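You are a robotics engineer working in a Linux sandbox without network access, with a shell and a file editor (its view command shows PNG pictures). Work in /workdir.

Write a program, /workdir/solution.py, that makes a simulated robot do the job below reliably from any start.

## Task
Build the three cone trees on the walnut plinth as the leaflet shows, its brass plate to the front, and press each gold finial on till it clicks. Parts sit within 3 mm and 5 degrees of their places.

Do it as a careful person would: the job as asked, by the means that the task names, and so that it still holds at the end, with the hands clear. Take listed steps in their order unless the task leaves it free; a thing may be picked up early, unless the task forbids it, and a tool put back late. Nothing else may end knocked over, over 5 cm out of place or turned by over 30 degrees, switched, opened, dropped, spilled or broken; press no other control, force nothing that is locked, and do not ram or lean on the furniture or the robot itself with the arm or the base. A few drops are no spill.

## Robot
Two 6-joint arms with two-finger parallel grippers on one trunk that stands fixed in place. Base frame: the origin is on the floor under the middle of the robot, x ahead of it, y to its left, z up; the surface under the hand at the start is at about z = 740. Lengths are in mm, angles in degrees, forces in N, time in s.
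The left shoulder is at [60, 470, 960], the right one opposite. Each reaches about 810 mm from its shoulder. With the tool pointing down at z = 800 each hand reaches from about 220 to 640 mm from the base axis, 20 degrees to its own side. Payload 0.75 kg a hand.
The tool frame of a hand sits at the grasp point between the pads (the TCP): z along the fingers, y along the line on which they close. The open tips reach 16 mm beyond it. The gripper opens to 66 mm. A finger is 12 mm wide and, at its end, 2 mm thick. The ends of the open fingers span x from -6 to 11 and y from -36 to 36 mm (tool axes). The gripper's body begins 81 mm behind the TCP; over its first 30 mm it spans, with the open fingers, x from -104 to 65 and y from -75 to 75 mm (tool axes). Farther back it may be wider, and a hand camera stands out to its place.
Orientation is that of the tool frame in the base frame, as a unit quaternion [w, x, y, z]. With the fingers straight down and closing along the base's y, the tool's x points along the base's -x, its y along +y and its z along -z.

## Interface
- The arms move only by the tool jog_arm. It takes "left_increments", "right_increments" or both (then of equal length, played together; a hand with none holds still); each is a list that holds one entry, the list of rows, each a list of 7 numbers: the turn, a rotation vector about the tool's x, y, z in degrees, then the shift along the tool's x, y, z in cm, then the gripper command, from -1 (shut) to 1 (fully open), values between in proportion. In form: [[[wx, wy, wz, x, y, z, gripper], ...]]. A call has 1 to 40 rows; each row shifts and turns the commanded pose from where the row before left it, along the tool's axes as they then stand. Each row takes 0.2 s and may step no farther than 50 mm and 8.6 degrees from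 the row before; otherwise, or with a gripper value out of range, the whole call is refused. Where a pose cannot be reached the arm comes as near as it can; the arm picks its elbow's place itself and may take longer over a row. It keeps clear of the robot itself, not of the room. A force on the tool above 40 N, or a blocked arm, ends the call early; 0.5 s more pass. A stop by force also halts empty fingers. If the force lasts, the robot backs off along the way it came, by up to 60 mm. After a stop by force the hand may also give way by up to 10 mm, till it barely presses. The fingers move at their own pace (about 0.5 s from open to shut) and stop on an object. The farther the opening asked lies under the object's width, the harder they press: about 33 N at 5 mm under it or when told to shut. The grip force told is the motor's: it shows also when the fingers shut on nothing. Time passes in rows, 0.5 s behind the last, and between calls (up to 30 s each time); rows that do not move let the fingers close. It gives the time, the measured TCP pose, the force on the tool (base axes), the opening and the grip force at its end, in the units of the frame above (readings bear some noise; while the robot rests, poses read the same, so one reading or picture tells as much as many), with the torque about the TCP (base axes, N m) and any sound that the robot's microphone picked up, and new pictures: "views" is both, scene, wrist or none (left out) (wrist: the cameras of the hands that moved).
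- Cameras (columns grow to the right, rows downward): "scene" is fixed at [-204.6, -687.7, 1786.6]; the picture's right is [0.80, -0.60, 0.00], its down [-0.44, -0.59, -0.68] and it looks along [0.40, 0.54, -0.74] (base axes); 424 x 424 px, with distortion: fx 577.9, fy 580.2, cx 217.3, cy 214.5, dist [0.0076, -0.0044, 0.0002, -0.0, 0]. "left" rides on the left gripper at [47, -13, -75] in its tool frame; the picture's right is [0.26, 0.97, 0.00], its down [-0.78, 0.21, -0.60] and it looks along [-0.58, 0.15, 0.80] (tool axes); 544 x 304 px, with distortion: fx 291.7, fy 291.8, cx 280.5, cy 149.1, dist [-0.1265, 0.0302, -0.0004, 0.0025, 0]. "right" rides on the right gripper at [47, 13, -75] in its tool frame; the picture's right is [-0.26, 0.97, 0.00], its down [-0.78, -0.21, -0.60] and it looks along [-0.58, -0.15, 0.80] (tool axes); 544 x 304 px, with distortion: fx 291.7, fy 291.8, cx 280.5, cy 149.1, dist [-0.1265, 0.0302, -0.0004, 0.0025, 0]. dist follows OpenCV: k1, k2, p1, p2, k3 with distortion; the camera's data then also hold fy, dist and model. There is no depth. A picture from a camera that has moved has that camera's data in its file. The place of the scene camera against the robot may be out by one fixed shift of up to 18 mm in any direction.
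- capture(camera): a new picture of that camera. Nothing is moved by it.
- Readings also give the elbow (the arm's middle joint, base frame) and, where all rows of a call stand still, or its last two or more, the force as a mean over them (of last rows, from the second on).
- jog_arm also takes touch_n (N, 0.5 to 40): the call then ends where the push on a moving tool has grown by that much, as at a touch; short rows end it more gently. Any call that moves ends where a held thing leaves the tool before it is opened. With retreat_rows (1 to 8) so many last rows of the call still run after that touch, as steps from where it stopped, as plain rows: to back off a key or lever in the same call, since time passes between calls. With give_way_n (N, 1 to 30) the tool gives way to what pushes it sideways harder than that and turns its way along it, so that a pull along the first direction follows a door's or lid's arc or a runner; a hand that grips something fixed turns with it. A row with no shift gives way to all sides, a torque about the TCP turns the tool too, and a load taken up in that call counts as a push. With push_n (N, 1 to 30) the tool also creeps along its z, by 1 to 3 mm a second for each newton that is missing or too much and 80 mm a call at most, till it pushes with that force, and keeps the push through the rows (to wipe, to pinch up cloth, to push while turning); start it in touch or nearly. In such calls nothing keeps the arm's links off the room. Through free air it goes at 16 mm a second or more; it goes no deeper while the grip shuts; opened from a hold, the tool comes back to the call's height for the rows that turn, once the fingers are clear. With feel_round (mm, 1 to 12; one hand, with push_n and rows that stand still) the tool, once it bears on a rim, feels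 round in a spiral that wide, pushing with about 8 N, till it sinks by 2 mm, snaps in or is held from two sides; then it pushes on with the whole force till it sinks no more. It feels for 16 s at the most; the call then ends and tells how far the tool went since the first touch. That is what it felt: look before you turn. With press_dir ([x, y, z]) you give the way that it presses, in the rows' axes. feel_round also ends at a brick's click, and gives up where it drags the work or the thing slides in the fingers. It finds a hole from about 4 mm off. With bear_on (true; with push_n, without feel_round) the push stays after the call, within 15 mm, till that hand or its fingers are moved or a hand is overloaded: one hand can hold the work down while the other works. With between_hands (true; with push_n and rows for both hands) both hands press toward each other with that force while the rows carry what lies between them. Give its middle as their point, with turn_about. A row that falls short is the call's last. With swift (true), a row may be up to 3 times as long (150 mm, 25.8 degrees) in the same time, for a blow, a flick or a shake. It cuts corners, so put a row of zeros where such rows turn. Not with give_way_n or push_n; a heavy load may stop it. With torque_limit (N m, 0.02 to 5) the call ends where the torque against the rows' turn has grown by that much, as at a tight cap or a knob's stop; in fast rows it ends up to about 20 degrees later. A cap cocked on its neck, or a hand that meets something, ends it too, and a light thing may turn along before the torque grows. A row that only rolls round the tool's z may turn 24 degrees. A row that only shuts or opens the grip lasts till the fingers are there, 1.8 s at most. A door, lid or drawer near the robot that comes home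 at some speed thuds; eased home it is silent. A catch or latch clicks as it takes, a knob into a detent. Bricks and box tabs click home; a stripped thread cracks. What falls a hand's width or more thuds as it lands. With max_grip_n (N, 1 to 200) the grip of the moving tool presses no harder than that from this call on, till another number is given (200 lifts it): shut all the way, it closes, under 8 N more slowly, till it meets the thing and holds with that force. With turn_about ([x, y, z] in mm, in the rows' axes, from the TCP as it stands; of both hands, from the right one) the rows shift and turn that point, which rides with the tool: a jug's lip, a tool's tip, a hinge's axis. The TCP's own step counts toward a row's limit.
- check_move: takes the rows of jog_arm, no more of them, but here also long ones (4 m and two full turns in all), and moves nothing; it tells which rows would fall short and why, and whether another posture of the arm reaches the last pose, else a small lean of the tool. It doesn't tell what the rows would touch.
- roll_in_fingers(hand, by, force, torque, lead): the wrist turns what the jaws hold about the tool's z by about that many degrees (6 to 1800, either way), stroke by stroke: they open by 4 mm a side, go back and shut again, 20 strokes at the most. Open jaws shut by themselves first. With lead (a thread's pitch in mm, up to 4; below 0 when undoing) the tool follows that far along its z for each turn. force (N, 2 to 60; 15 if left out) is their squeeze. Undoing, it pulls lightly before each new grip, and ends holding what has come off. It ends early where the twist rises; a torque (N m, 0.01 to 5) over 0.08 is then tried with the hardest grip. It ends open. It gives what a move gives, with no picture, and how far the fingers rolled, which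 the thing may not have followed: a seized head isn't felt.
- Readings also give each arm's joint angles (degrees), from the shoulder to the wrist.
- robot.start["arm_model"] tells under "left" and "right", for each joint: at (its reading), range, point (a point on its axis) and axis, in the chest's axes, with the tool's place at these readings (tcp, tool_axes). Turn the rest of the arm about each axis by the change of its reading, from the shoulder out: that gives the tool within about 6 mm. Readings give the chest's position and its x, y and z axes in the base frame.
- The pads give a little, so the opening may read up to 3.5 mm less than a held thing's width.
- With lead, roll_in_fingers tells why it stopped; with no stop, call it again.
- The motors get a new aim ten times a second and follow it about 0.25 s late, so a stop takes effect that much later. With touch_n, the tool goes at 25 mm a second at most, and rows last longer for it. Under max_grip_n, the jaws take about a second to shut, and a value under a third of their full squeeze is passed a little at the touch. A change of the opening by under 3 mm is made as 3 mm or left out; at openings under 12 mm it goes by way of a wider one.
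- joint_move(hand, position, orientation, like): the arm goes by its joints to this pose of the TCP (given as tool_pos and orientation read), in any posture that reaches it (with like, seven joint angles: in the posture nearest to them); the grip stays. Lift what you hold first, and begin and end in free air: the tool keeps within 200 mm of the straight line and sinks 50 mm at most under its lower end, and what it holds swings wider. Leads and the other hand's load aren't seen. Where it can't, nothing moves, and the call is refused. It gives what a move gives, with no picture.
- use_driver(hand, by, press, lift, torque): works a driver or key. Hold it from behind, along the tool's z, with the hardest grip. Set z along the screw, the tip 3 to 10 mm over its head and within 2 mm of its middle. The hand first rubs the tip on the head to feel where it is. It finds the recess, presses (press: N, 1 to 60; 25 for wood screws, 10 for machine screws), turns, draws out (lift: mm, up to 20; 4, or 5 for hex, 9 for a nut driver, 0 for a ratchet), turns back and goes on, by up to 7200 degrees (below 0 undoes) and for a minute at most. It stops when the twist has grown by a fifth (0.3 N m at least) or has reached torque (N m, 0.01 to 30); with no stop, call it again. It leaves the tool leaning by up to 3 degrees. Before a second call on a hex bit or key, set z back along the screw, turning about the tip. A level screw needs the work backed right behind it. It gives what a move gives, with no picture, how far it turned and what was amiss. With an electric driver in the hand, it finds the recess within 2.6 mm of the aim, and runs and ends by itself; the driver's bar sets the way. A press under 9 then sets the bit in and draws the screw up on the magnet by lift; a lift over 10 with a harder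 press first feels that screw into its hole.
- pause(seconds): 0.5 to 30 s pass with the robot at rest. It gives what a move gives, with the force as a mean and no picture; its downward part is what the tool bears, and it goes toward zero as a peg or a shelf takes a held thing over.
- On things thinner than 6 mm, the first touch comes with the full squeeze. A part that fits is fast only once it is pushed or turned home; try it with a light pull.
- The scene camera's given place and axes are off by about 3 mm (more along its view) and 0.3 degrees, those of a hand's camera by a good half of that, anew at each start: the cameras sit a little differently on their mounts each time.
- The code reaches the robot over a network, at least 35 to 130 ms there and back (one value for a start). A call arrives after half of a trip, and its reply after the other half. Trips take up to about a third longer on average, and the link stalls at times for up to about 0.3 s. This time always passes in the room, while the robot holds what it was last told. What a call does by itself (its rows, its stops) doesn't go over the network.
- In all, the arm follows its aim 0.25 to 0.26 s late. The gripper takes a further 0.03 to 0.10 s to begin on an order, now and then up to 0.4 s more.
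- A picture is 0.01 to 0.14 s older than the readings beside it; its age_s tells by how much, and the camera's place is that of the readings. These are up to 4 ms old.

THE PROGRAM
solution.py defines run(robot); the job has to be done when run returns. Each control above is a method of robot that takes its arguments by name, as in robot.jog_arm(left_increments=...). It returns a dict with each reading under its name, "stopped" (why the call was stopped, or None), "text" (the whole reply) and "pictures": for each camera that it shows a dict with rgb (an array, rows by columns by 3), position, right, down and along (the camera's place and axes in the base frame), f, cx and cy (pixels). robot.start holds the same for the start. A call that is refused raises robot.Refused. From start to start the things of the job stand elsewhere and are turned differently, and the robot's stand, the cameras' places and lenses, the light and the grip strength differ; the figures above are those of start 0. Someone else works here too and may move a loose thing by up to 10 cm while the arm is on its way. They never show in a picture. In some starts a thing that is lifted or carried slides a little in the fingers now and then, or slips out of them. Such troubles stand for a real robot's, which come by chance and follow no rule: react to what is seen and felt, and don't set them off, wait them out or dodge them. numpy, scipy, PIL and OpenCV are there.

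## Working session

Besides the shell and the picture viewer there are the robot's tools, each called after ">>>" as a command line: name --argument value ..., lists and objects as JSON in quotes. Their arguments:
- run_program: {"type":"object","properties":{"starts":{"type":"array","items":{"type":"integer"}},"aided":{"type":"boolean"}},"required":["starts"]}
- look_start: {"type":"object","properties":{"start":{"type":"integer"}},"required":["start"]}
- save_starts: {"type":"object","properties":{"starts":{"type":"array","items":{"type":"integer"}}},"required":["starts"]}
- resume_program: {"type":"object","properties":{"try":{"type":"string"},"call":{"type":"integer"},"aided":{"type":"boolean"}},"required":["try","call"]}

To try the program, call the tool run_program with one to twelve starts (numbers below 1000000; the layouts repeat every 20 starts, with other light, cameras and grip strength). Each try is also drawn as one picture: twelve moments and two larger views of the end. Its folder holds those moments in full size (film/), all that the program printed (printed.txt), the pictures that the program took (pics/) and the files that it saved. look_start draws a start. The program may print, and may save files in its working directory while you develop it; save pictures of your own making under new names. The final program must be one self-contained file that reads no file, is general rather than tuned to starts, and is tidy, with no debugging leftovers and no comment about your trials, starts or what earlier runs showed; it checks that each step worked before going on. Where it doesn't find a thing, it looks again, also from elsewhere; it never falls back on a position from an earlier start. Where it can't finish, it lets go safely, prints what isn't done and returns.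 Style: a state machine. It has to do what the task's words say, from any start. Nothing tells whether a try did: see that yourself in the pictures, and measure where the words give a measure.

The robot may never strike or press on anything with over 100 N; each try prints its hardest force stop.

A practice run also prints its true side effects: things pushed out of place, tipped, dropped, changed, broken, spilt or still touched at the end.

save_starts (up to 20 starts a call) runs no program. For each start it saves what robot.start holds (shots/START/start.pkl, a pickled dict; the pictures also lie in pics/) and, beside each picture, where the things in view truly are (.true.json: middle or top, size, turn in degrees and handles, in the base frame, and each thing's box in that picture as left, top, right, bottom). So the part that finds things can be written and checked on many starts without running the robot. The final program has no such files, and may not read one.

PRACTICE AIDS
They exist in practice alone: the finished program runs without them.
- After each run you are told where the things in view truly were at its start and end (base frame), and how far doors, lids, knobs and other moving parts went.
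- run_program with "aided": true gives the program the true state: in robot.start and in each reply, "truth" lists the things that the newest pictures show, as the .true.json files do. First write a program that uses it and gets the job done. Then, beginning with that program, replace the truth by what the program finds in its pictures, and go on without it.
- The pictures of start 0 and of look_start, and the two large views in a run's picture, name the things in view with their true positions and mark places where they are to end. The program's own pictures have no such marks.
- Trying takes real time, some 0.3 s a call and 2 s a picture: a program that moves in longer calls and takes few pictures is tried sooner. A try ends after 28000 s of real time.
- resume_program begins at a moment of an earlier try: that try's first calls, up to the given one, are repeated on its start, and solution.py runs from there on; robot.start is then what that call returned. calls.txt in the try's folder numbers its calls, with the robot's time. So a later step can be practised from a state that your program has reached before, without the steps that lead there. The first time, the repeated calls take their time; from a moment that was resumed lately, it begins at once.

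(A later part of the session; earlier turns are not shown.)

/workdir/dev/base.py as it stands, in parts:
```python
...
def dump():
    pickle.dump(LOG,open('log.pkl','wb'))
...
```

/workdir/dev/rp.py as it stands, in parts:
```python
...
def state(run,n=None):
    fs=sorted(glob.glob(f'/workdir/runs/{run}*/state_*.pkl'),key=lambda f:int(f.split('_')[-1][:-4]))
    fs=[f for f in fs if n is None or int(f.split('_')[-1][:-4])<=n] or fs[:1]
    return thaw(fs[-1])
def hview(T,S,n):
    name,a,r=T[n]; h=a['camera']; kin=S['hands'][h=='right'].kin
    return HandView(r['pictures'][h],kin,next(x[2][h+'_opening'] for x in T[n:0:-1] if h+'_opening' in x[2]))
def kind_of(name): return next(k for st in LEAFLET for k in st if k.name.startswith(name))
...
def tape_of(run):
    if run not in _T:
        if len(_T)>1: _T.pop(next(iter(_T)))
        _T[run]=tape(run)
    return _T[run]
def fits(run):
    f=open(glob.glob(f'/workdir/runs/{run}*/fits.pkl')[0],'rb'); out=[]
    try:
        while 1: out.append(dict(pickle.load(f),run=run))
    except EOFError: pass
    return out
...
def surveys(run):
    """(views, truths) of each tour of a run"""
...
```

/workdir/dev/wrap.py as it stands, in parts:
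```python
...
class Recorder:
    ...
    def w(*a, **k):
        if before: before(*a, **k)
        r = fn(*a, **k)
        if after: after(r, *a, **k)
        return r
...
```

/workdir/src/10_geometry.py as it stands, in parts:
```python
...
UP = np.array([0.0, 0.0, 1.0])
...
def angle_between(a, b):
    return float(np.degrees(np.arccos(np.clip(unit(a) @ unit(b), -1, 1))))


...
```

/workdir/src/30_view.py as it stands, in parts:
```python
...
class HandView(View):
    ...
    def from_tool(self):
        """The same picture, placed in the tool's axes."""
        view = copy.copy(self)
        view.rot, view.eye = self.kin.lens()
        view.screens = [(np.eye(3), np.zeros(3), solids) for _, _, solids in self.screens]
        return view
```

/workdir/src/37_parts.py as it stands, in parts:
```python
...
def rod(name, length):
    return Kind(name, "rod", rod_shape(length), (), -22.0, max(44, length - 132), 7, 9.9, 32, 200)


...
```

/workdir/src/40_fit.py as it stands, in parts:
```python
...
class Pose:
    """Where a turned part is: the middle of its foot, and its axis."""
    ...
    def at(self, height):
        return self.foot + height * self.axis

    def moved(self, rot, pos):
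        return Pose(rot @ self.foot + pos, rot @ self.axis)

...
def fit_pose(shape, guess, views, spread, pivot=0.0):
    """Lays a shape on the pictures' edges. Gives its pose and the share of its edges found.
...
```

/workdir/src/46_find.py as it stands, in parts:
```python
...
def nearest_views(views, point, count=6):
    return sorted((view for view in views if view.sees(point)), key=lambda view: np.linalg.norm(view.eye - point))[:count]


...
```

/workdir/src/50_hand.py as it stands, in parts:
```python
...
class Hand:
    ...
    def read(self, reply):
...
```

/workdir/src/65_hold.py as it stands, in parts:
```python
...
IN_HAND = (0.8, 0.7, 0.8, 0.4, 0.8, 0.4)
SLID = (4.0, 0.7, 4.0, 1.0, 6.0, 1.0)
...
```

View /workdir/tmp/a.png

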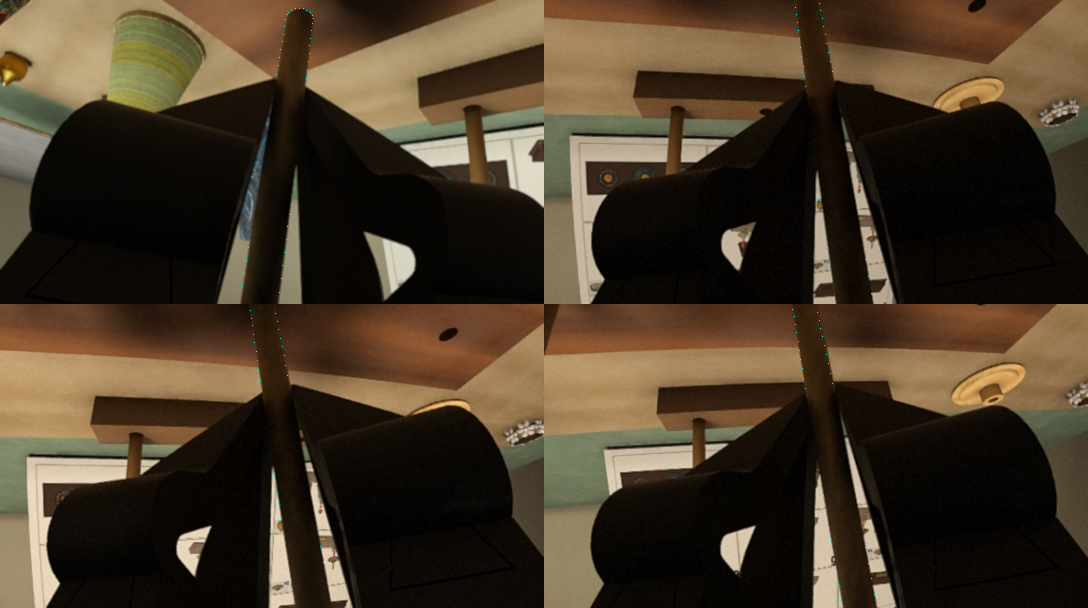

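```bash
cd /workdir && cat > dev/t61.py <<'E'
exec(open('/workdir/dev/rp.py').read())
import sys
np.set_printoptions(precision=1,suppress=True,linewidth=200)
lean=lambda p: np.degrees(np.arctan2(-p.axis[0],-p.axis[2]))
for run in sys.argv[1:]:
    T=tape_of(run); S=state(run,84); print(run)
    for f in fits(run):
        if f['who']!='look' or f['name']!='long rod': continue
        n=f['n']; V=hview(T,S,n); k=kind_of('long rod'); g=Pose(*f['guess']); out=[]
        tr=[t['tilt'] for t in T[n][2]['truth'] if t['name'].endswith('long rod')]
        if not tr or tr[0]>12: continue
        for sp in (IN_HAND,(1.5,.7,1.5,.3,4,.3),(1.5,.7,1.5,.1,4,.1),SLID):
            p,s=fit_pose(k.shape,g,[V.from_tool()],sp,k.grip); w=p.moved(*V.tool)
            out.append('%s L%.1f S%.1f t%.1f s%.2f'%(p.at(k.grip),lean(p),np.degrees(p.axis[1]),angle_between(w.axis,UP),s))
        print(n,'T',tr[0],' | '.join(out))
E
python dev/t61.py 037_start100 037_start109 037_start111 037_start114 036_start100 034_start100 034_start106
```

```text
037_start100
104 T 3 [3.5 0.1 6.7] L34.1 S-0.3 t1.1 s0.70 | [3.2 0.1 6.9] L31.5 S0.1 t3.7 s0.80 | [3.2 0.1 6.9] L31.8 S0.0 t3.4 s0.80 | [ 2.6 -0.   7.3] L30.8 S0.2 t4.4 s0.84
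106 T 1 [ 2.6 -0.   7.3] L30.9 S0.2 t0.6 s0.78 | [ 2.6 -0.   7.3] L31.2 S0.2 t0.3 s0.80 | [ 2.6 -0.   7.2] L31.2 S0.2 t0.3 s0.79 | [ 2.6 -0.   7.2] L31.3 S0.2 t0.2 s0.80
116 T 2 [2.6 0.  7.3] L31.0 S0.6 t0.7 s0.66 | [2.6 0.1 7.2] L32.0 S0.5 t1.5 s0.65 | [2.7 0.1 7.2] L33.0 S0.2 t2.5 s0.65 | [2.6 0.  7.3] L31.0 S0.7 t0.7 s0.64
125 T 4 [2.5 0.  7.3] L31.2 S0.4 t0.9 s0.72 | [2.5 0.  7.3] L32.3 S0.2 t1.9 s0.73 | [2.5 0.  7.3] L32.3 S0.2 t2.0 s0.74 | [2.5 0.  7.3] L32.4 S0.2 t2.1 s0.73
135 T 3 [ 2.6 -0.   7.3] L30.9 S0.2 t0.6 s0.71 | [ 2.6 -0.   7.3] L31.3 S0.2 t0.8 s0.73 | [ 2.5 -0.   7.3] L31.2 S0.2 t0.7 s0.73 | [2.7 0.  7.2] L31.7 S0.1 t1.2 s0.73
144 T 4 [ 2.5 -0.   7.3] L31.2 S0.3 t0.8 s0.68 | [ 2.5 -0.   7.3] L32.5 S0.2 t2.1 s0.69 | [ 2.5 -0.   7.3] L32.4 S0.2 t1.9 s0.69 | [2.6 0.  7.3] L33.2 S0.0 t2.8 s0.69
154 T 5 [2.5 0.1 7.3] L31.5 S0.8 t1.4 s0.69 | [2.6 0.1 7.3] L34.1 S0.4 t3.8 s0.74 | [2.6 0.1 7.3] L35.2 S0.2 t4.8 s0.70 | [2.4 0.  7.4] L33.2 S0.6 t2.9 s0.76
164 T 5 [2.5 0.1 7.3] L31.7 S0.9 t0.4 s0.62 | [2.5 0.1 7.3] L35.3 S0.4 t3.9 s0.72 | [2.5 0.1 7.3] L36.1 S0.2 t4.7 s0.71 | [ 2.1 -0.   7.6] L34.8 S0.5 t3.4 s0.77
174 T 2 [ 2.1 -0.   7.6] L34.6 S0.3 t0.3 s0.78 | [ 2.  -0.1  7.6] L33.8 S0.4 t0.4 s0.75 | [ 2.  -0.1  7.7] L33.4 S0.5 t0.9 s0.75 | [ 1.8 -0.1  7.8] L34.3 S0.3 t0.0 s0.73
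178 T 3 [ 2.1 -0.   7.6] L34.7 S0.3 t0.9 s0.81 | [ 2.1 -0.   7.6] L34.2 S0.3 t0.4 s0.79 | [ 2.1 -0.   7.6] L33.4 S0.5 t0.4 s0.78 | [ 2.2 -0.   7.6] L34.9 S0.2 t1.1 s0.80
180 T 0 [ 2.2 -0.   7.6] L34.8 S0.3 t1.8 s0.77 | [2.2 0.  7.5] L34.8 S0.2 t1.8 s0.78 | [ 2.1 -0.   7.6] L33.8 S0.5 t2.8 s0.74 | [ 1.7 -0.2  7.8] L34.0 S0.5 t2.7 s0.77
184 T 2 [ 2.2 -0.   7.5] L34.8 S0.3 t0.6 s0.83 | [2.3 0.  7.5] L34.6 S0.3 t0.7 s0.82 | [2.2 0.  7.5] L33.8 S0.5 t1.5 s0.81 | [2.5 0.1 7.3] L35.5 S0.1 t0.5 s0.82
194 T 3 [2.1 0.1 7.6] L34.9 S0.5 t0.4 s0.74 | [2.1 0.1 7.6] L35.4 S0.4 t0.8 s0.78 | [2.2 0.1 7.6] L35.1 S0.5 t0.5 s0.75 | [2.2 0.1 7.6] L35.9 S0.4 t1.2 s0.74
204 T 3 [2.1 0.  7.6] L34.9 S0.5 t0.6 s0.76 | [2.1 0.  7.6] L35.3 S0.4 t0.7 s0.76 | [2.1 0.  7.6] L35.0 S0.5 t0.6 s0.75 | [2.3 0.1 7.5] L36.0 S0.3 t1.3 s0.76
214 T 3 [ 2.1 -0.   7.6] L34.9 S0.2 t0.2 s0.80 | [ 2.1 -0.   7.6] L34.8 S0.2 t0.2 s0.80 | [ 2.1 -0.   7.6] L33.7 S0.5 t1.0 s0.73 | [2.3 0.  7.5] L36.1 S0.0 t1.5 s0.85
224 T 4 [2.1 0.  7.6] L35.1 S0.5 t0.6 s0.75 | [2.1 0.  7.6] L36.2 S0.4 t1.3 s0.77 | [2.1 0.  7.6] L35.7 S0.5 t0.9 s0.76 | [2.2 0.1 7.6] L37.0 S0.2 t2.1 s0.80
234 T 4 [2.1 0.1 7.6] L35.2 S0.7 t0.8 s0.72 | [2.1 0.1 7.6] L36.7 S0.5 t1.9 s0.77 | [2.1 0.1 7.6] L36.8 S0.5 t2.0 s0.77 | [2.1 0.1 7.6] L36.9 S0.5 t2.1 s0.78
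244 T 5 [2.1 0.  7.6] L35.1 S0.4 t0.6 s0.72 | [2.1 0.1 7.6] L36.2 S0.3 t1.3 s0.74 | [2.1 0.  7.6] L35.2 S0.5 t0.6 s0.72 | [2.1 0.  7.6] L37.6 S0.0 t2.7 s0.80
255 T 6 [2.1 0.1 7.6] L35.3 S0.9 t0.9 s0.72 | [2.  0.1 7.7] L38.3 S0.4 t3.4 s0.79 | [2.1 0.1 7.6] L37.8 S0.5 t3.0 s0.77 | [1.9 0.  7.8] L39.3 S0.2 t4.4 s0.81
312 T 7 [-2.1 -0.6  9.9] L34.4 S1.1 t0.5 s0.62 | [-1.6 -0.5  9.5] L37.4 S0.7 t3.5 s0.66 | [-1.6 -0.5  9.5] L37.4 S0.7 t3.5 s0.66 | [-0.1 -0.2  8.4] L38.4 S0.5 t4.6 s0.82
322 T 3 [-0.  -0.2  8.3] L38.5 S0.3 t0.3 s0.77 | [ 0.2 -0.2  8.2] L38.2 S0.3 t0.2 s0.77 | [ 0.1 -0.2  8.2] L37.4 S0.5 t0.8 s0.75 | [ 0.9 -0.1  7.6] L39.5 S0.1 t1.3 s0.78
332 T 3 [-0.  -0.3  8.3] L38.2 S-0.1 t0.5 s0.78 | [ 0.2 -0.3  8.2] L36.6 S0.1 t1.6 s0.74 | [ 0.2 -0.3  8.2] L35.2 S0.4 t3.1 s0.65 | [ 0.7 -0.1  7.7] L38.5 S-0.2 t0.6 s0.80
342 T 3 [-0.  -0.3  8.3] L38.4 S0.2 t0.1 s0.78 | [ 0.2 -0.2  8.1] L37.8 S0.3 t0.5 s0.78 | [ 0.1 -0.2  8.2] L37.1 S0.5 t1.3 s0.78 | [ 0.8 -0.1  7.7] L38.7 S0.2 t0.4 s0.81
352 T 3 [ 0.  -0.3  8.3] L38.2 S-0.1 t0.4 s0.76 | [ 0.2 -0.3  8.1] L36.6 S0.1 t1.5 s0.72 | [ 0.1 -0.3  8.2] L34.9 S0.4 t3.3 s0.63 | [ 0.9 -0.1  7.5] L38.6 S-0.3 t0.7 s0.84
362 T 4 [-0.  -0.2  8.3] L38.6 S0.5 t0.5 s0.75 | [ 0.1 -0.2  8.2] L39.4 S0.4 t1.2 s0.76 | [ 0.1 -0.2  8.2] L39.1 S0.5 t1.0 s0.76 | [ 0.6 -0.1  7.8] L39.8 S0.4 t1.7 s0.80
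372 T 5 [-0.1 -0.2  8.3] L38.9 S0.6 t0.2 s0.68 | [ 0.1 -0.2  8.2] L40.3 S0.4 t1.7 s0.74 | [ 0.1 -0.2  8.2] L40.0 S0.5 t1.4 s0.74 | [ 0.6 -0.1  7.8] L41.3 S0.3 t2.7 s0.77
382 T 4 [-0.  -0.2  8.3] L38.7 S0.3 t0.2 s0.73 | [ 0.1 -0.2  8.2] L39.3 S0.3 t0.8 s0.75 | [ 0.1 -0.2  8.2] L38.2 S0.4 t0.3 s0.71 | [ 0.7 -0.1  7.7] L40.7 S0.0 t2.3 s0.79
386 T 4 [-0.  -0.2  8.3] L38.7 S0.4 t0.5 s0.74 | [ 0.1 -0.2  8.2] L39.4 S0.3 t1.2 s0.75 | [ 0.1 -0.2  8.2] L38.8 S0.5 t0.5 s0.74 | [ 0.8 -0.   7.6] L40.6 S0.1 t2.3 s0.77
388 T 4 [-0.  -0.2  8.3] L38.7 S0.4 t0.5 s0.78 | [ 0.2 -0.2  8.1] L39.5 S0.3 t1.3 s0.81 | [ 0.1 -0.2  8.2] L38.6 S0.5 t0.4 s0.79 | [ 0.7 -0.1  7.7] L40.2 S0.2 t2.1 s0.86
398 T 4 [-0.1 -0.3  8.3] L38.5 S0.2 t0.2 s0.72 | [ 0.1 -0.3  8.2] L38.3 S0.2 t0.2 s0.73 | [ 0.  -0.3  8.3] L37.1 S0.4 t1.2 s0.67 | [ 0.8 -0.1  7.5] L41.1 S-0.3 t2.9 s0.82
409 T 5 [-0.1 -0.3  8.3] L38.7 S0.4 t0.8 s0.76 | [ 0.1 -0.3  8.2] L39.1 S0.3 t1.3 s0.72 | [ 0.  -0.3  8.3] L38.4 S0.5 t0.6 s0.72 | [ 0.7 -0.1  7.6] L41.3 S-0.1 t3.4 s0.82
420 T 4 [-0.  -0.2  8.3] L38.9 S0.6 t0.6 s0.76 | [ 0.1 -0.2  8.2] L40.2 S0.5 t1.8 s0.82 | [ 0.1 -0.2  8.2] L40.2 S0.5 t1.9 s0.82 | [ 0.5 -0.1  7.9] L40.3 S0.5 t2.0 s0.83
430 T 3 [-0.  -0.2  8.3] L38.7 S0.5 t0.4 s0.77 | [ 0.1 -0.2  8.2] L39.6 S0.4 t1.2 s0.77 | [ 0.1 -0.2  8.2] L39.2 S0.5 t0.8 s0.77 | [ 0.6 -0.1  7.8] L40.1 S0.4 t1.7 s0.79
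441 T 3 [-0.  -0.3  8.3] L38.4 S0.2 t0.2 s0.72 | [ 0.1 -0.3  8.2] L37.9 S0.3 t0.4 s0.72 | [ 0.1 -0.3  8.3] L37.0 S0.5 t1.3 s0.68 | [ 0.8 -0.1  7.6] L40.3 S-0.2 t2.1 s0.80
451 T 3 [-0.  -0.3  8.3] L38.3 S0.1 t0.3 s0.75 | [ 0.1 -0.3  8.2] L37.4 S0.2 t0.9 s0.74 | [ 0.1 -0.3  8.2] L36.4 S0.4 t1.9 s0.71 | [ 0.9 -0.1  7.5] L39.7 S-0.2 t1.4 s0.82
462 T 3 [-0.  -0.3  8.3] L38.5 S0.3 t0.3 s0.78 | [ 0.1 -0.3  8.2] L38.3 S0.3 t0.1 s0.78 | [ 0.  -0.3  8.3] L37.4 S0.5 t0.8 s0.77 | [ 0.7 -0.1  7.7] L40.1 S-0.0 t2.0 s0.85
466 T 4 [-0.  -0.2  8.3] L38.6 S0.2 t0.9 s0.78 | [ 0.2 -0.2  8.2] L38.7 S0.2 t1.0 s0.79 | [ 0.1 -0.2  8.2] L37.4 S0.4 t0.4 s0.77 | [ 0.7 -0.1  7.7] L40.0 S0.0 t2.3 s0.80
467 T 4 [-0.  -0.2  8.3] L38.6 S0.2 t0.9 s0.77 | [ 0.2 -0.2  8.1] L38.7 S0.2 t1.0 s0.78 | [ 0.1 -0.2  8.2] L37.4 S0.4 t0.4 s0.75 | [ 0.8 -0.1  7.6] L40.1 S0.0 t2.4 s0.80
477 T 3 [-0.  -0.3  8.3] L38.5 S0.3 t0.2 s0.75 | [ 0.1 -0.3  8.2] L38.3 S0.3 t0.1 s0.75 | [ 0.  -0.3  8.3] L37.4 S0.5 t0.9 s0.72 | [ 0.7 -0.1  7.7] L40.1 S-0.0 t1.9 s0.84
489 T 3 [-0.  -0.3  8.3] L38.3 S-0.0 t0.2 s0.73 | [ 0.1 -0.3  8.2] L37.2 S0.2 t1.3 s0.74 | [ 0.1 -0.3  8.2] L35.8 S0.4 t2.7 s0.67 | [ 0.9 -0.1  7.5] L39.6 S-0.3 t1.2 s0.79
500 T 2 [-0.  -0.3  8.3] L38.3 S0.2 t0.7 s0.74 | [ 0.1 -0.3  8.2] L37.1 S0.4 t0.8 s0.76 | [ 0.1 -0.3  8.2] L36.7 S0.5 t1.2 s0.76 | [ 1.  -0.1  7.6] L38.9 S0.0 t1.3 s0.80
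510 T 1 [ 0.  -0.3  8.3] L38.1 S-0.1 t0.2 s0.75 | [ 0.2 -0.3  8.2] L36.2 S0.2 t2.1 s0.73 | [ 0.1 -0.4  8.2] L35.0 S0.4 t3.3 s0.73 | [ 0.9 -0.1  7.6] L38.1 S-0.2 t0.2 s0.82
522 T 1 [ 0.  -0.2  8.3] L38.2 S0.2 t0.1 s0.70 | [ 0.2 -0.2  8.1] L37.0 S0.4 t1.3 s0.70 | [ 0.2 -0.3  8.1] L36.4 S0.5 t1.8 s0.72 | [ 1.2 -0.   7.4] L38.1 S0.1 t0.1 s0.83
555 T 3 [ 2.2 -0.1  5.9] L34.2 S0.1 t0.8 s0.69 | [ 2.2 -0.1  5.9] L32.5 S0.3 t2.5 s0.81 | [ 2.1 -0.1  6. ] L33.7 S0.0 t1.2 s0.70 | [ 1.1 -0.1  5.2] L30.4 S0.7 t4.6 s0.83
557 T 1 [ 1.2 -0.1  5.2] L30.5 S0.7 t1.1 s0.75 | [ 1.3 -0.1  5.1] L30.9 S0.7 t0.7 s0.75 | [ 1.3 -0.1  5.1] L30.7 S0.7 t0.8 s0.74 | [-1.5 -0.3  2.7] L29.5 S0.9 t2.1 s0.57
567 T 4 [ 1.2 -0.2  5.2] L30.1 S0.1 t0.4 s0.67 | [ 1.3 -0.2  5.2] L28.8 S0.4 t1.0 s0.61 | [ 1.6 -0.2  5.3] L27.7 S0.6 t2.1 s0.55 | [ 1.6 -0.1  4.9] L30.6 S-0.1 t0.9 s0.66
577 T 4 [ 1.2 -0.2  5.2] L30.1 S0.1 t0.5 s0.68 | [ 1.2 -0.2  5.2] L28.7 S0.4 t1.1 s0.59 | [ 1.6 -0.2  5.3] L27.6 S0.6 t2.2 s0.55 | [ 1.6 -0.1  5. ] L30.7 S-0.0 t1.1 s0.70
587 T 4 [ 1.1 -0.2  5.2] L30.4 S0.4 t0.2 s0.67 | [ 1.1 -0.2  5.2] L29.9 S0.5 t0.3 s0.66 | [ 1.1 -0.2  5.2] L29.0 S0.7 t1.2 s0.61 | [ 1.3 -0.1  5.1] L31.5 S0.1 t1.3 s0.69
597 T 4 [ 1.1 -0.2  5.2] L30.4 S0.5 t0.5 s0.67 | [ 1.1 -0.2  5.2] L30.1 S0.5 t0.3 s0.67 | [ 1.1 -0.2  5.2] L29.4 S0.7 t0.5 s0.63 | [ 1.6 -0.1  5. ] L32.0 S0.2 t2.1 s0.68
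607 T 5 [ 1.1 -0.1  5.2] L30.8 S0.8 t0.8 s0.65 | [ 1.2 -0.1  5.2] L32.0 S0.6 t2.0 s0.67 | [ 1.2 -0.1  5.2] L31.6 S0.7 t1.6 s0.65 | [ 1.2 -0.1  5.2] L32.5 S0.5 t2.5 s0.67
617 T 6 [ 1.1 -0.1  5.2] L30.8 S0.9 t1.1 s0.63 | [ 1.1 -0.1  5.2] L32.7 S0.6 t2.9 s0.65 | [ 1.1 -0.1  5.2] L32.4 S0.7 t2.6 s0.65 | [ 1.2 -0.   5.2] L33.6 S0.5 t3.7 s0.66
627 T 8 [1.1 0.  5.3] L31.3 S1.3 t1.5 s0.61 | [ 1.1 -0.   5.2] L35.5 S0.7 t5.4 s0.73 | [ 1.1 -0.   5.2] L35.5 S0.7 t5.3 s0.73 | [1.2 0.  5.2] L36.1 S0.6 t6.0 s0.74
631 T 8 [1.2 0.  5.2] L36.2 S0.5 t6.2 s0.75 | [1.3 0.  5.2] L36.3 S0.5 t6.3 s0.75 | [1.3 0.  5.2] L36.0 S0.6 t6.0 s0.76 | [1.5 0.1 5. ] L36.6 S0.5 t6.5 s0.75
637 T 3 [1.2 0.  5.2] L36.3 S0.5 t0.5 s0.83 | [1.3 0.1 5.2] L36.6 S0.5 t0.8 s0.80 | [1.3 0.1 5.1] L36.1 S0.6 t0.3 s0.81 | [1.6 0.1 5. ] L37.2 S0.4 t1.4 s0.80
647 T 2 [1.2 0.  5.2] L35.9 S0.3 t0.5 s0.76 | [1.3 0.  5.2] L35.0 S0.5 t0.5 s0.79 | [1.3 0.  5.2] L34.5 S0.6 t1.0 s0.80 | [1.5 0.1 5. ] L35.8 S0.3 t0.3 s0.79
657 T 3 [1.2 0.  5.2] L35.9 S0.2 t0.5 s0.78 | [1.3 0.  5.2] L34.8 S0.4 t0.7 s0.79 | [1.3 0.  5.2] L34.0 S0.5 t1.5 s0.75 | [1.5 0.1 5. ] L35.8 S0.2 t0.4 s0.79
667 T 3 [1.2 0.1 5.2] L36.3 S0.9 t1.1 s0.83 | [1.3 0.1 5.2] L37.4 S0.7 t2.0 s0.81 | [1.3 0.1 5.2] L38.0 S0.6 t2.5 s0.81 | [1.5 0.2 5.1] L36.8 S0.8 t1.5 s0.84
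677 T 2 [ 1.2 -0.   5.2] L35.9 S0.2 t0.7 s0.77 | [ 1.2 -0.   5.2] L34.5 S0.4 t1.3 s0.79 | [ 1.2 -0.1  5.2] L33.7 S0.5 t2.1 s0.74 | [1.5 0.  5. ] L35.7 S0.2 t0.7 s0.81
687 T 2 [ 1.2 -0.   5.2] L35.8 S-0.0 t0.4 s0.77 | [1.3 0.  5.2] L34.0 S0.3 t1.5 s0.74 | [1.3 0.  5.2] L32.7 S0.5 t2.8 s0.74 | [1.5 0.  5. ] L35.4 S0.0 t0.2 s0.80
037_start109
102 T 1 [1.1 0.5 5.5] L34.3 S-0.1 t0.5 s0.88 | [1.2 0.5 5.5] L33.7 S-0.2 t0.9 s0.89 | [1.2 0.4 5.4] L34.5 S-0.0 t0.4 s0.87 | [1.2 0.5 5.4] L33.0 S-0.3 t1.6 s0.89
104 T 0 [1.1 0.4 5.5] L34.1 S-0.1 t0.4 s0.87 | [1.2 0.4 5.4] L33.3 S-0.2 t0.8 s0.89 | [1.2 0.4 5.4] L34.1 S-0.1 t0.4 s0.86 | [1.2 0.4 5.4] L32.6 S-0.3 t1.4 s0.89
037_start111
101 T 0 [2.6 0.5 6.8] L34.8 S0.1 t0.2 s0.85 | [2.7 0.5 6.8] L34.1 S0.0 t0.7 s0.86 | [2.7 0.5 6.8] L34.0 S0.0 t0.9 s0.87 | [2.9 0.5 6.6] L34.3 S0.1 t0.6 s0.84
103 T 1 [2.6 0.5 6.8] L34.8 S0.1 t0.7 s0.91 | [2.7 0.5 6.7] L34.2 S0.0 t1.3 s0.91 | [2.7 0.5 6.7] L34.1 S0.0 t1.4 s0.90 | [3.1 0.4 6.5] L34.5 S0.1 t1.0 s0.90
037_start114
66 T 0 [3.4 0.1 6.9] L34.8 S0.2 t0.4 s0.90 | [3.3 0.1 6.9] L34.2 S0.1 t0.9 s0.90 | [3.3 0.1 6.9] L33.9 S0.0 t1.1 s0.92 | [3.2 0.2 7. ] L34.5 S0.1 t0.6 s0.91
68 T 0 [3.4 0.2 6.9] L34.8 S0.2 t0.5 s0.88 | [3.3 0.2 6.9] L34.0 S0.0 t1.3 s0.92 | [3.3 0.2 6.9] L33.9 S0.0 t1.4 s0.92 | [3.2 0.2 7. ] L34.2 S0.1 t1.1 s0.89
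036_start100
108 T 0 [4.  0.1 7.8] L35.1 S0.1 t0.4 s0.78 | [3.7 0.  7.9] L34.2 S0.2 t1.1 s0.80 | [3.7 0.1 7.9] L34.9 S0.0 t0.5 s0.79 | [ 3.1 -0.1  8.3] L33.6 S0.3 t1.7 s0.86
110 T 0 [4.  0.1 7.7] L35.4 S0.0 t0.5 s0.85 | [4.  0.1 7.8] L35.4 S0.0 t0.5 s0.86 | [4.  0.1 7.8] L35.6 S0.0 t0.3 s0.85 | [3.7 0.1 7.9] L35.4 S0.0 t0.5 s0.86
034_start100
103 T 1 [2.7 0.2 6. ] L34.9 S0.3 t0.5 s0.75 | [2.4 0.2 6.2] L34.5 S0.3 t0.9 s0.76 | [2.4 0.2 6.2] L35.7 S0.0 t0.4 s0.73 | [1.6 0.1 6.7] L33.0 S0.6 t2.4 s0.84
105 T 1 [2.8 0.3 5.9] L35.1 S0.2 t0.4 s0.86 | [2.6 0.2 6. ] L35.3 S0.2 t0.3 s0.83 | [2.6 0.2 6. ] L36.2 S0.0 t0.7 s0.84 | [2.3 0.2 6.3] L34.2 S0.4 t1.3 s0.84
034_start106
67 T 1 [2.6 0.  5.6] L34.7 S0.3 t0.7 s0.92 | [2.5 0.  5.6] L33.4 S0.1 t2.0 s0.93 | [2.5 0.  5.6] L33.0 S0.0 t2.3 s0.90 | [2.3 0.1 5.8] L33.8 S0.2 t1.6 s0.91
69 T 1 [2.6 0.  5.6] L34.8 S0.3 t0.9 s0.88 | [2.5 0.  5.6] L33.8 S0.1 t1.8 s0.88 | [2.5 0.  5.6] L33.5 S0.0 t2.1 s0.87 | [2.3 0.1 5.8] L34.1 S0.2 t1.5 s0.89
```

```bash
cd /workdir
cat src/46_find.py; cat dev/t10.py
```

```text
# ----------------------------------------------------------------------------- finding parts

class Plan:
    """Top-down maps of a patch of the table, put together from several pictures."""

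    CELL = 2.0

    def __init__(self, views, low, high):
        self.views = views
        xs, ys = (np.arange(a, b, self.CELL) for a, b in zip(low, high))
        self.grid = np.stack(np.meshgrid(xs, ys, [0.0], indexing="ij"), -1)[:, :, 0]
        self.levels = {}

    def level(self, height):
        """Mean edge directions, as doubled angles, on a level plane."""
        if height not in self.levels:
            coarse, size = self.grid[::4, ::4] + height * UP, self.grid.shape[1::-1]
            edges, weights = 0.0, 0.0
            cells = np.stack(np.meshgrid(np.arange(size[0]), np.arange(size[1])), -1).astype(np.float32) / 4
            for view in self.views:
                near = np.clip(400 / np.linalg.norm(coarse - view.eye, axis=-1), 0, 1.3) ** 3
                seen = cv2.erode((view.sees(coarse) * near).astype(np.float32), np.ones((3, 3)))
                weight = cv2.remap(seen, cells, None, cv2.INTER_LINEAR)[..., None]
                uv = cv2.remap(view.project(coarse).astype(np.float32), cells, None, cv2.INTER_LINEAR)
                light = cv2.remap(view.light, uv, None, cv2.INTER_LINEAR)
                dx, dy = (cv2.Sobel(light, -1, i, 1 - i, scale=0.125) for i in (0, 1))
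                xx, yy, xy = ((a * b).sum(2) for a, b in ((dx, dx), (dy, dy), (dx, dy)))
                floor = (0.12 * cv2.remap(view.level, uv, None, cv2.INTER_LINEAR)) ** 2 + 1e-9
                edges = edges + weight * np.dstack([xx - yy, 2 * xy]) / (xx + yy + floor)[..., None]
                weights = weights + weight
            self.levels[height] = edges / (weights + 0.5)
        return self.levels[height]

    def match(self, corners, height):
        """How well a closed, level outline about each cell lies on edges."""
        reach = int(np.abs(corners).max() / self.CELL) + 4
        kernel, total = np.zeros((2 * reach + 1, 2 * reach + 1, 2)), 0.0
        for a, b in zip(corners, np.roll(corners, -1, 0)):
            length, twice = np.linalg.norm(b - a), 2 * np.arctan2(*(b - a)[1::-1])
            count = int(2 * length) + 1
            cells = np.rint((a + np.outer((np.arange(count) + 0.5) / count, b - a)) / self.CELL).astype(int) + reach
            np.add.at(kernel, (cells[:, 0], cells[:, 1]), -length / count * np.array([np.cos(twice), np.sin(twice)]))
            total += length
        kernel, edges = cv2.GaussianBlur(kernel, (0, 0), 0.5) / total, self.level(height)
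        return sum(cv2.filter2D(edges[..., k], -1, kernel[..., k], borderType=cv2.BORDER_CONSTANT) for k in (0, 1))

    def best_turn(self, corners, height, angles):
        """For each cell the best match of an outline turned by one of the angles, and that angle."""
        best, turns = -np.inf, 0.0
        for angle in angles:
            scores = self.match(corners @ about(2, angle).T, height)
            best, turns = np.maximum(best, scores), np.where(scores > best, angle, turns)
        return best, turns

    def peaks(self, scores, count, apart=10.0):
        size = 2 * int(apart / self.CELL) + 1
        tops = scores >= cv2.dilate(scores, np.ones((size, size)))
        order = np.argsort(-scores[tops])[:count]
        return [tuple(cell) for cell in np.argwhere(tops)[order]]


def rectangle(depth, width):
    return np.array([[-1, -1, 0], [1, -1, 0], [1, 1, 0], [-1, 1, 0]]) * [depth / 2, width / 2, 0]


TABLE_TOP = 738.0
BOARD_TOP = 746.0
STANDING = (2.0, 2.0, 0.3, 0.3, 0.3, 0.0)
TILTED = (2.5, 2.5, 2.0, 3.5, 3.5, 0.0)
LYING = (1.5, 1.5, 0.5, 1.0, 1.0, 6.0)
TABLE_AREA = (180.0, -640.0), (780.0, 640.0)
LEAST_MATCH = {"spool": 0.42, "disc": 0.42, "cone": 0.4, "collar": 0.3, "finial": 0.3}
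LEAST_SUPPORT = {"rod": 0.28, "spool": 0.38, "disc": 0.38, "cone": 0.4, "collar": 0.3, "finial": 0.38}


def nearest_views(views, point, count=6):
    return sorted((view for view in views if view.sees(point)), key=lambda view: np.linalg.norm(view.eye - point))[:count]


def gold(view, points, middle):
    """How golden (0 to 1) points look: gold has far less blue than what lies round the middle."""
    light = sample(view.light, view.project(np.vstack([middle + 26 * RING, points])))
    blue = light[:, 2] / (light.sum(1) + 0.003)
    return np.clip(1 - blue[len(RING):] / np.median(blue[:len(RING)]), 0, 1)


def finial_pose(standing, views):
    """A finial stands, unless its gold spike shows beside the ball."""
    ball = standing.at(BALL)
    axes = heading(np.arange(0, 360, 7.5))
    golden, counts = 0.0, 0.5
    for view in views:
        spikes = ball + 14.5 * axes
        clear = view.sees(spikes) & (np.linalg.norm(np.cross(spikes - ball, unit(ball - view.eye)), axis=1) > 12.8)
        golden, counts = golden + clear * gold(view, spikes, ball), counts + clear
    if np.max(golden / counts) < 0.35:
        return standing
    axis = unit(np.maximum(golden / counts - 0.25, 0) ** 2 @ axes)
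    return Pose(ball - BALL * axis, axis)


def fit_finial(standing, views, spread):
    """The pose of a finial whose ball is about where a standing one's would be, and its support."""
    standing, _ = fit_pose(BALL_SHAPE, standing, views, spread)
    if not views or np.mean([gold(view, standing.at(BALL) + 6 * RING, standing.at(BALL)) for view in views]) < 0.5:
        return standing, 0.0
    guess = finial_pose(standing, views)
    return fit_pose(FINIAL, guess, views, STANDING if guess.axis[2] > 0.5 else LYING, BALL)


def resting_pose(kind, spot, views, board):
    """The way that a part rests with its top over a spot, and how well the pictures bear it out."""
    shape, spot = kind.shape, spot * [1, 1, 0]
    local = (spot - board.middle) @ board.rot
    beyond = np.abs(local[:2]) - board.half[:2]
    outward = board.rot[:, beyond.argmax()] * np.sign(local[beyond.argmax()])
    views = nearest_views(views, spot + (BOARD_TOP + shape.height / 2) * UP)
    if kind.role == "finial":
        return fit_finial(Pose(spot + (BOARD_TOP if beyond.max() < 0 else TABLE_TOP) * UP), views, STANDING)
    fits = []
    if beyond.max() < 3:
        fits.append(fit_pose(shape, Pose(spot + BOARD_TOP * UP), views, STANDING))
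    if beyond.max() > shape.radius - 3:
        fits.append(fit_pose(shape, Pose(spot + TABLE_TOP * UP), views, STANDING))
    if 0 < beyond.max() < shape.radius + 12:
        axis = unit(UP + outward * 8 / (1.4 * shape.radius + 5))
        guess = Pose(spot + (BOARD_TOP - 2.5) * UP - shape.height * axis * [1, 1, 0], axis)
        fits.append(fit_pose(shape, guess, views, TILTED, shape.height))
    return max(fits, key=lambda fit: fit[1])


def ring_match(plan, kind, floor):
    return np.mean([plan.match(radius * RING, floor + height) for radius, height in kind.rings], 0)


def find_upright(plan, kind, board, known, wanted):
    """Up to so many further parts of a kind that stand (finials may lie) clear of the known ones."""
    scores = ring_match(plan, kind, BOARD_TOP)
    found = []
    for cell in plan.peaks(scores, 14):
        spot = plan.grid[cell] + (BOARD_TOP + 10) * UP
        if len(found) == wanted or scores[cell] < LEAST_MATCH[kind.role]:
            break
        if any(thing.distance(spot) < min(kind.shape.radius - 6, 10) for thing in known + found):
            continue
        pose, support = resting_pose(kind, spot, plan.views, board)
        if support > LEAST_SUPPORT[kind.role]:
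            found.append(Part(kind, pose))
    return found


def overlaps(part, things):
    return (gaps(part.surface(), things) < 1).mean() > 0.55 or gaps(part.middle(), things) < 1


def fallen_guesses(plan, kind):
    """Poses, upright or lying and at any level up to the plinth's, with their outlines' matches; the best first."""
    shape, guesses = kind.shape, []
    side = np.array([[z - shape.height / 2, r, 0] for r, z in shape.outline])
    angles = np.arange(0, 360 if kind.taper else 180, 600 / shape.height)
    if kind.role == "rod":
        angles = angles[np.abs(angles % 90 - 45) < 41]  # The edges of board and table look like rods.
    for floor in (BOARD_TOP - 3, BOARD_TOP + 12, PLINTH_TOP):
        if kind.rings:
            scores = ring_match(plan, kind, floor)
            guesses += [(scores[cell], Pose(plan.grid[cell] + floor * UP)) for cell in plan.peaks(scores, 30)]
        if kind.role in ("rod", "spool", "cone"):
            level = kind.lying(floor * UP, 0).at(shape.height / 2)[2]
            scores, turns = plan.best_turn(np.vstack([side, side[::-1] * [1, -1, 1]]), level, angles)
            guesses += [(scores[cell], kind.lying(plan.grid[cell] + floor * UP, turns[cell]))
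                        for cell in plan.peaks(scores, 30, 20)]
    return sorted(guesses, key=lambda guess: -guess[0])


def find_fallen(plan, kind, known):
    """A part of that kind wherever it has come to rest, in a list of one or none."""
    shape, middle, is_rod, fits = kind.shape, kind.shape.height / 2, kind.role == "rod", []
    spread = np.append([3, 3, 5], np.array([1, 1, 0.5]) * min(9, 300 / middle))
    guesses = (guess for match, guess in fallen_guesses(plan, kind)
               if match > 0.52 * is_rod and not overlaps(Part(kind, guess), known))
    for guess in itertools.islice(guesses, 16):
        views = nearest_views(plan.views, guess.at(middle))
        if kind.role == "finial":
            fits.append(fit_finial(guess, views, (2, 2, 4, 0, 0, 0)))
            continue
        pose = fit_pose(shape, guess, views, spread, middle)[0]
        for pose in [pose] + [Pose(pose.at(shape.height), -pose.axis)] * is_rod:
            fits.append(fit_pose(shape, pose, views, spread / 2, middle))
    fits = sorted((fit for fit in fits if fit[1] > (0.3 if is_rod else 0.41)), key=lambda fit: -fit[1])
    return [part for part in (Part(kind, pose) for pose, _ in fits) if not overlaps(part, known)][:1]


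def find_board(plan):
    """The board under the parts, by the three edges that the robot's stand cannot hide."""
    scores, angles = plan.best_turn(rectangle(380, 900)[[0, 1, 2, 3, 2, 1]], BOARD_TOP, np.arange(-6, 6.1, 0.5))
    cell = plan.peaks(scores, 1)[0]
    return Block(plan.grid[cell] + (BOARD_TOP - 4) * UP, (380, 900, 8), about(2, angles[cell]))


def find_plinth(plan, last):
    """The plinth's holes, by the outline of its top; it is turned about as it was last seen."""
    was = np.degrees(np.arctan2(last.rot[1, 0], last.rot[0, 0]))
    scores, angles = plan.best_turn(rectangle(90, 320), PLINTH_TOP, was + np.arange(-30, 30.1, 0.75))
    cell = plan.peaks(scores, 1)[0]
    if scores[cell] < 0.3:
        raise Trouble("the plinth was not found")
    middle, across = PLINTH_FACE.height / 2, heading(angles[cell] + 90)
    guess = Pose(plan.grid[cell] + PLINTH_TOP * UP - middle * across, across)
    pose, _ = fit_pose(PLINTH_FACE, guess, plan.views, (1.2, 1.2, 0.2, 0, 0, 0.5), middle)
    return pose.at(middle) + np.outer([-1, 0, 1], HOLE_PITCH * pose.axis)


def find_rack(plan, plinth):
    """The rack in which the rods come."""
    scores, angles = plan.best_turn(rectangle(30, 200), BOARD_TOP + 25, np.arange(-20.0, 21))
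    scores[plinth.distance(plan.grid + PLINTH_TOP * UP) < 15] = 0
    cell = plan.peaks(scores, 1)[0]
    if scores[cell] < 0.4:
        raise Trouble("the rack was not found")
    return Block(plan.grid[cell] + (BOARD_TOP + 12.5) * UP, (32, 202, 25), about(2, angles[cell]))


def find_rods(plan, rack, kinds):
    """Those of the rods that stand in the rack."""
    fits = []
    for offset in (-70, 0, 70):
        guess = Pose(rack.middle + offset * rack.rot[:, 1] - 12.5 * UP)
        views = nearest_views(plan.views, guess.at(135), 8)
        fits.append([fit_pose(kind.shape, guess, views, (2, 2, 0.2, 0.7, 0.7, 0)) for kind in kinds])
    orders = itertools.permutations(range(3), len(kinds))
    order = max(orders, key=lambda slots: sum(fits[s][i][1] for i, s in enumerate(slots)))
    return [Part(kinds[i], fits[s][i][0]) for i, s in enumerate(order) if fits[s][i][1] > LEAST_SUPPORT["rod"]]


def find_leaflet(plan, rack):
    """The leaflet on its stand, which leans back behind the rack."""
    scores, angles = plan.best_turn(rectangle(0, 420), TABLE_TOP, np.arange(-25.0, 26))
    behind = plan.grid - rack.middle
    scores[(behind[..., 0] < 75) | (behind[..., 0] > 200) | (np.abs(behind[..., 1]) > 200)] = 0
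    cell = plan.peaks(scores, 1)[0]
    rot = about(2, angles[cell]) @ about(1, 22)
    return Block(plan.grid[cell] + TABLE_TOP * UP + rot @ [48, 0, 160], (100, 520, 360), rot)
exec(open('/workdir/dev/lib.py').read())
CALS=pickle.load(open('/workdir/tmp/cals.pkl','rb')); OUT={}
for st in STARTS:
    V,K,T=survey_views(st,CALS[st]); t0=time.time(); M=Plan(V,*TABLE_AREA); S=Scene(CALS[st]['holes'],M)
    print(st,len(S.loose),'%.1fs'%(time.time()-t0),[k.name for r in 'rod spool disc cone collar finial'.split() for k in S.missing(r)],[(p.kind.name,round(angle_between(p.pose.axis,UP)),round(np.degrees(np.arctan2(*p.pose.axis[1::-1])))) for p in S.loose if angle_between(p.pose.axis,UP)>1.5],[(t['name'],t['tilt'],t['yaw']) for t in T if t['tilt']])
```

```bash
cd /workdir && cat > dev/t62.py <<'E'
# collect finial cases from all recorded surveys
exec(open('/workdir/dev/rp.py').read())
out=[]
runs=sorted(os.path.basename(os.path.dirname(p)) for p in glob.glob('runs/0[23]*/tape0000.pkl'))
for run in runs:
    try: SV=surveys(run)
    except Exception as e: print(run,'skip',repr(e)[:50]); continue
    for V,T,n in SV:
        for t in T:
            if 'finial' in t['name'] and t['centre'][2]<770:
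                c=np.array(t['centre']); vs=nearest_views(V,c,10)
                small=[]
                for v in vs:
                    w=copy.copy(v); del w.light,w.grey,w.level; w.kin=None; w.screens=[(a,b,[s.corners for s in c_]) for a,b,c_ in w.screens]; small.append(w.__dict__)
                    small[-1]['rgb']=cv2.imencode('.png',v.rgb)[1]
                out.append((run,n,t,small))
    print(run,len(out),flush=True)
    pickle.dump(out,open(f'tmp/fin_{run}.pkl','wb')); out=[]
E
df -h /workdir | tail -1; time python dev/t62.py
```

```text
/dev/vda        252G  4.6G   77G   6% /
025_start41 1
025_start42 1
025_start43 2
025_start44 1
025_start45 2
025_start48 2
025_start52 1
025_start56 1
026_start43 8
026_start45 26
026_start52 1
026_start61 2
026_start70 2
026_start76 2
027_start45 0
028_start102 3
028_start104 1
028_start116 2
029_start116 skip IndexError('list index out of range')
030_start116 skip IndexError('list index out of range')
031_start100 6
031_start106 3
031_start107 2
031_start108 2
031_start109 5
031_start111 3
031_start113 4
031_start114 5
032_start106 skip IndexError('list index out of range')
033_start106 0
034_start100 3
034_start106 1
035_start106 0
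036_start100 skip EOFError('Ran out of input')
036_start114 1
037_start100 12
037_start109 1
037_start111 1
037_start114 1
real	0m22.013s
user	0m17.574s
sys	0m3.033s
```

```bash
cd /workdir && for r in runs/02[3-8]_* runs/03[1-7]_*; do [ -f $r/log.txt ] && { echo -n "$(basename $r): "; grep stock $r/log.txt | head -6 | while read l; do echo -n "$(echo "$l" | grep -o "('finia[^)]*)" | sed "s/('finia', //; s/)//; s/, -[0-9]*, 7[0-9]*,/:/; s/ //" | sort | tr '\n' ' ')| "; done; echo; }; done
```

```text
023_start41: 327:0 431:90 483:90 | 327:0 432:90 483:90 | 327:0 431:90 483:90 | 327:0 431:90 483:90 | 327:0 431:90 483:90 | 
023_start42: 303:90 408:0 464:90 | 303:90 408:0 464:90 | 303:90 408:0 464:90 | 303:90 408:0 464:90 | 
023_start44: 313:0 397:90 493:0 | 313:0 493:0 | 314:0 493:0 | 314:0 397:90 493:0 | | 397:0 | 
023_start45: 268:0 339:90 448:0 | 268:0 339:90 448:0 | 268:0 339:90 448:0 | 268:0 339:90 448:0 | 268:0 339:90 448:0 | 268:0 339:90 448:0 | 
023_start47: 273:0 363:0 428:90 | 273:0 363:0 428:90 | 273:0 363:0 428:90 | 273:0 363:0 428:90 | 273:0 363:0 428:90 | 273:0 363:0 428:90 | 
023_start49: 317:0 407:0 497:0 | 317:0 407:0 497:0 | 317:0 407:0 497:0 | 317:0 407:0 497:0 | 317:0 407:0 497:0 | 317:0 407:0 497:0 | 
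024_start43: 371:0 474:90 551:0 | 372:0 474:90 552:0 | 372:0 474:90 551:0 | 371:0 473:90 551:0 | 372:0 474:90 552:0 | 372:0 474:90 551:0 | 
024_start48: 260:0 340:90 440:0 | 260:0 440:0 | 260:0 | | | | 
024_start50: 313:0 403:0 493:0 | 313:0 403:0 493:0 | 313:0 403:0 493:0 | 313:0 403:0 493:0 | 313:0 403:0 | 313:0 403:0 | 
024_start51: 268:0 357:0 452:90 | 268:0 358:0 452:90 | 268:0 358:0 452:90 | 268:0 358:0 453:90 | 
024_start52: 262:0 352:0 441:90 | 262:0 352:0 440:90 | 262:0 352:0 441:90 | 262:0 352:0 | 262:0 352:0 442:90 | 262:0 352:0 440:90 | 
024_start56: 268:0 358:0 457:90 | 269:0 458:90 | 268:0 458:90 | 269:0 458:90 | 269:0 458:90 | 269:0 458:90 | 
025_start41: 327:0 431:90 482:90 | 
025_start42: 303:90 408:0 464:90 | 
025_start43: 371:0 473:90 551:0 | 
025_start44: 313:0 397:90 493:0 | 
025_start45: 268:0 338:90 447:0 | 
025_start48: 260:0 340:90 440:0 | 
025_start52: 263:0 352:0 441:90 | 
025_start56: 268:0 358:0 457:90 | 
026_start43: 371:0 474:90 551:0 | 372:0 474:90 552:0 | 371:0 474:90 551:0 | 371:0 474:90 551:0 | 
026_start45: 268:0 339:90 448:0 | 268:0 339:90 448:0 | 268:0 339:90 448:0 | 268:0 339:90 448:0 | 268:0 339:90 448:0 | 268:0 339:90 448:0 | 
026_start52: 262:0 352:0 441:90 | 
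026_start61: 327:0 431:90 482:90 | 
026_start70: 313:0 403:0 493:0 | 313:0 403:0 494:0 | 
026_start76: 268:0 358:0 457:90 | 268:0 358:0 458:90 | 
027_start45: 268:0 339:90 448:0 | 
028_start102: 304:90 408:0 464:90 | 
028_start104: 313:0 397:90 493:0 | 
028_start116: 268:0 358:0 457:90 | 
031_start100: 264:0 354:0 421:90 | 264:0 354:0 421:89 | | | | 
031_start106: 325:0 401:90 505:0 | 325:0 401:90 505:0 | 286,130, 757, 90 325:0 505:0 | | 262,184, 756, 90 | | 
031_start107: 273:0 363:0 429:89 | 273:0 363:0 428:89 | | | 
031_start108: 261:0 340:90 440:0 | 260:0 340:90 440:0 | | | 
031_start109: 317:0 407:0 497:0 | 317:0 407:0 497:0 | 317:0 407:0 497:0 | 317:0 407:0 497:0 | 317:0 407:0 497:0 | | 
031_start111: 269:0 359:0 454:90 | 269:0 359:0 454:90 | 269:0 359:0 454:90 | | 
031_start113: 262:0 352:0 421:90 | 262:0 352:0 421:90 | | | | 
031_start114: 267:0 357:0 447:0 | 267:0 357:0 447:0 | 267:0 357:0 447:0 | | | 
032_start106: 
033_start106: 
034_start100: 264:0 354:0 422:89 | | 
034_start106: 325:0 401:90 505:0 | 
035_start106: 
036_start100: 264:0 354:0 422:89 | | 
036_start114: 268:0 358:0 448:0 | 
037_start100: 264:0 354:0 422:89 | 264:0 348:90 422:90 | 263:0 | 263:0 420:89 | 263:0 421:89 | 
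037_start109: 317:0 407:0 497:0 | 
037_start111: 268:0 358:0 453:90 | 
037_start114: 268:0 358:0 447:0 | 
```

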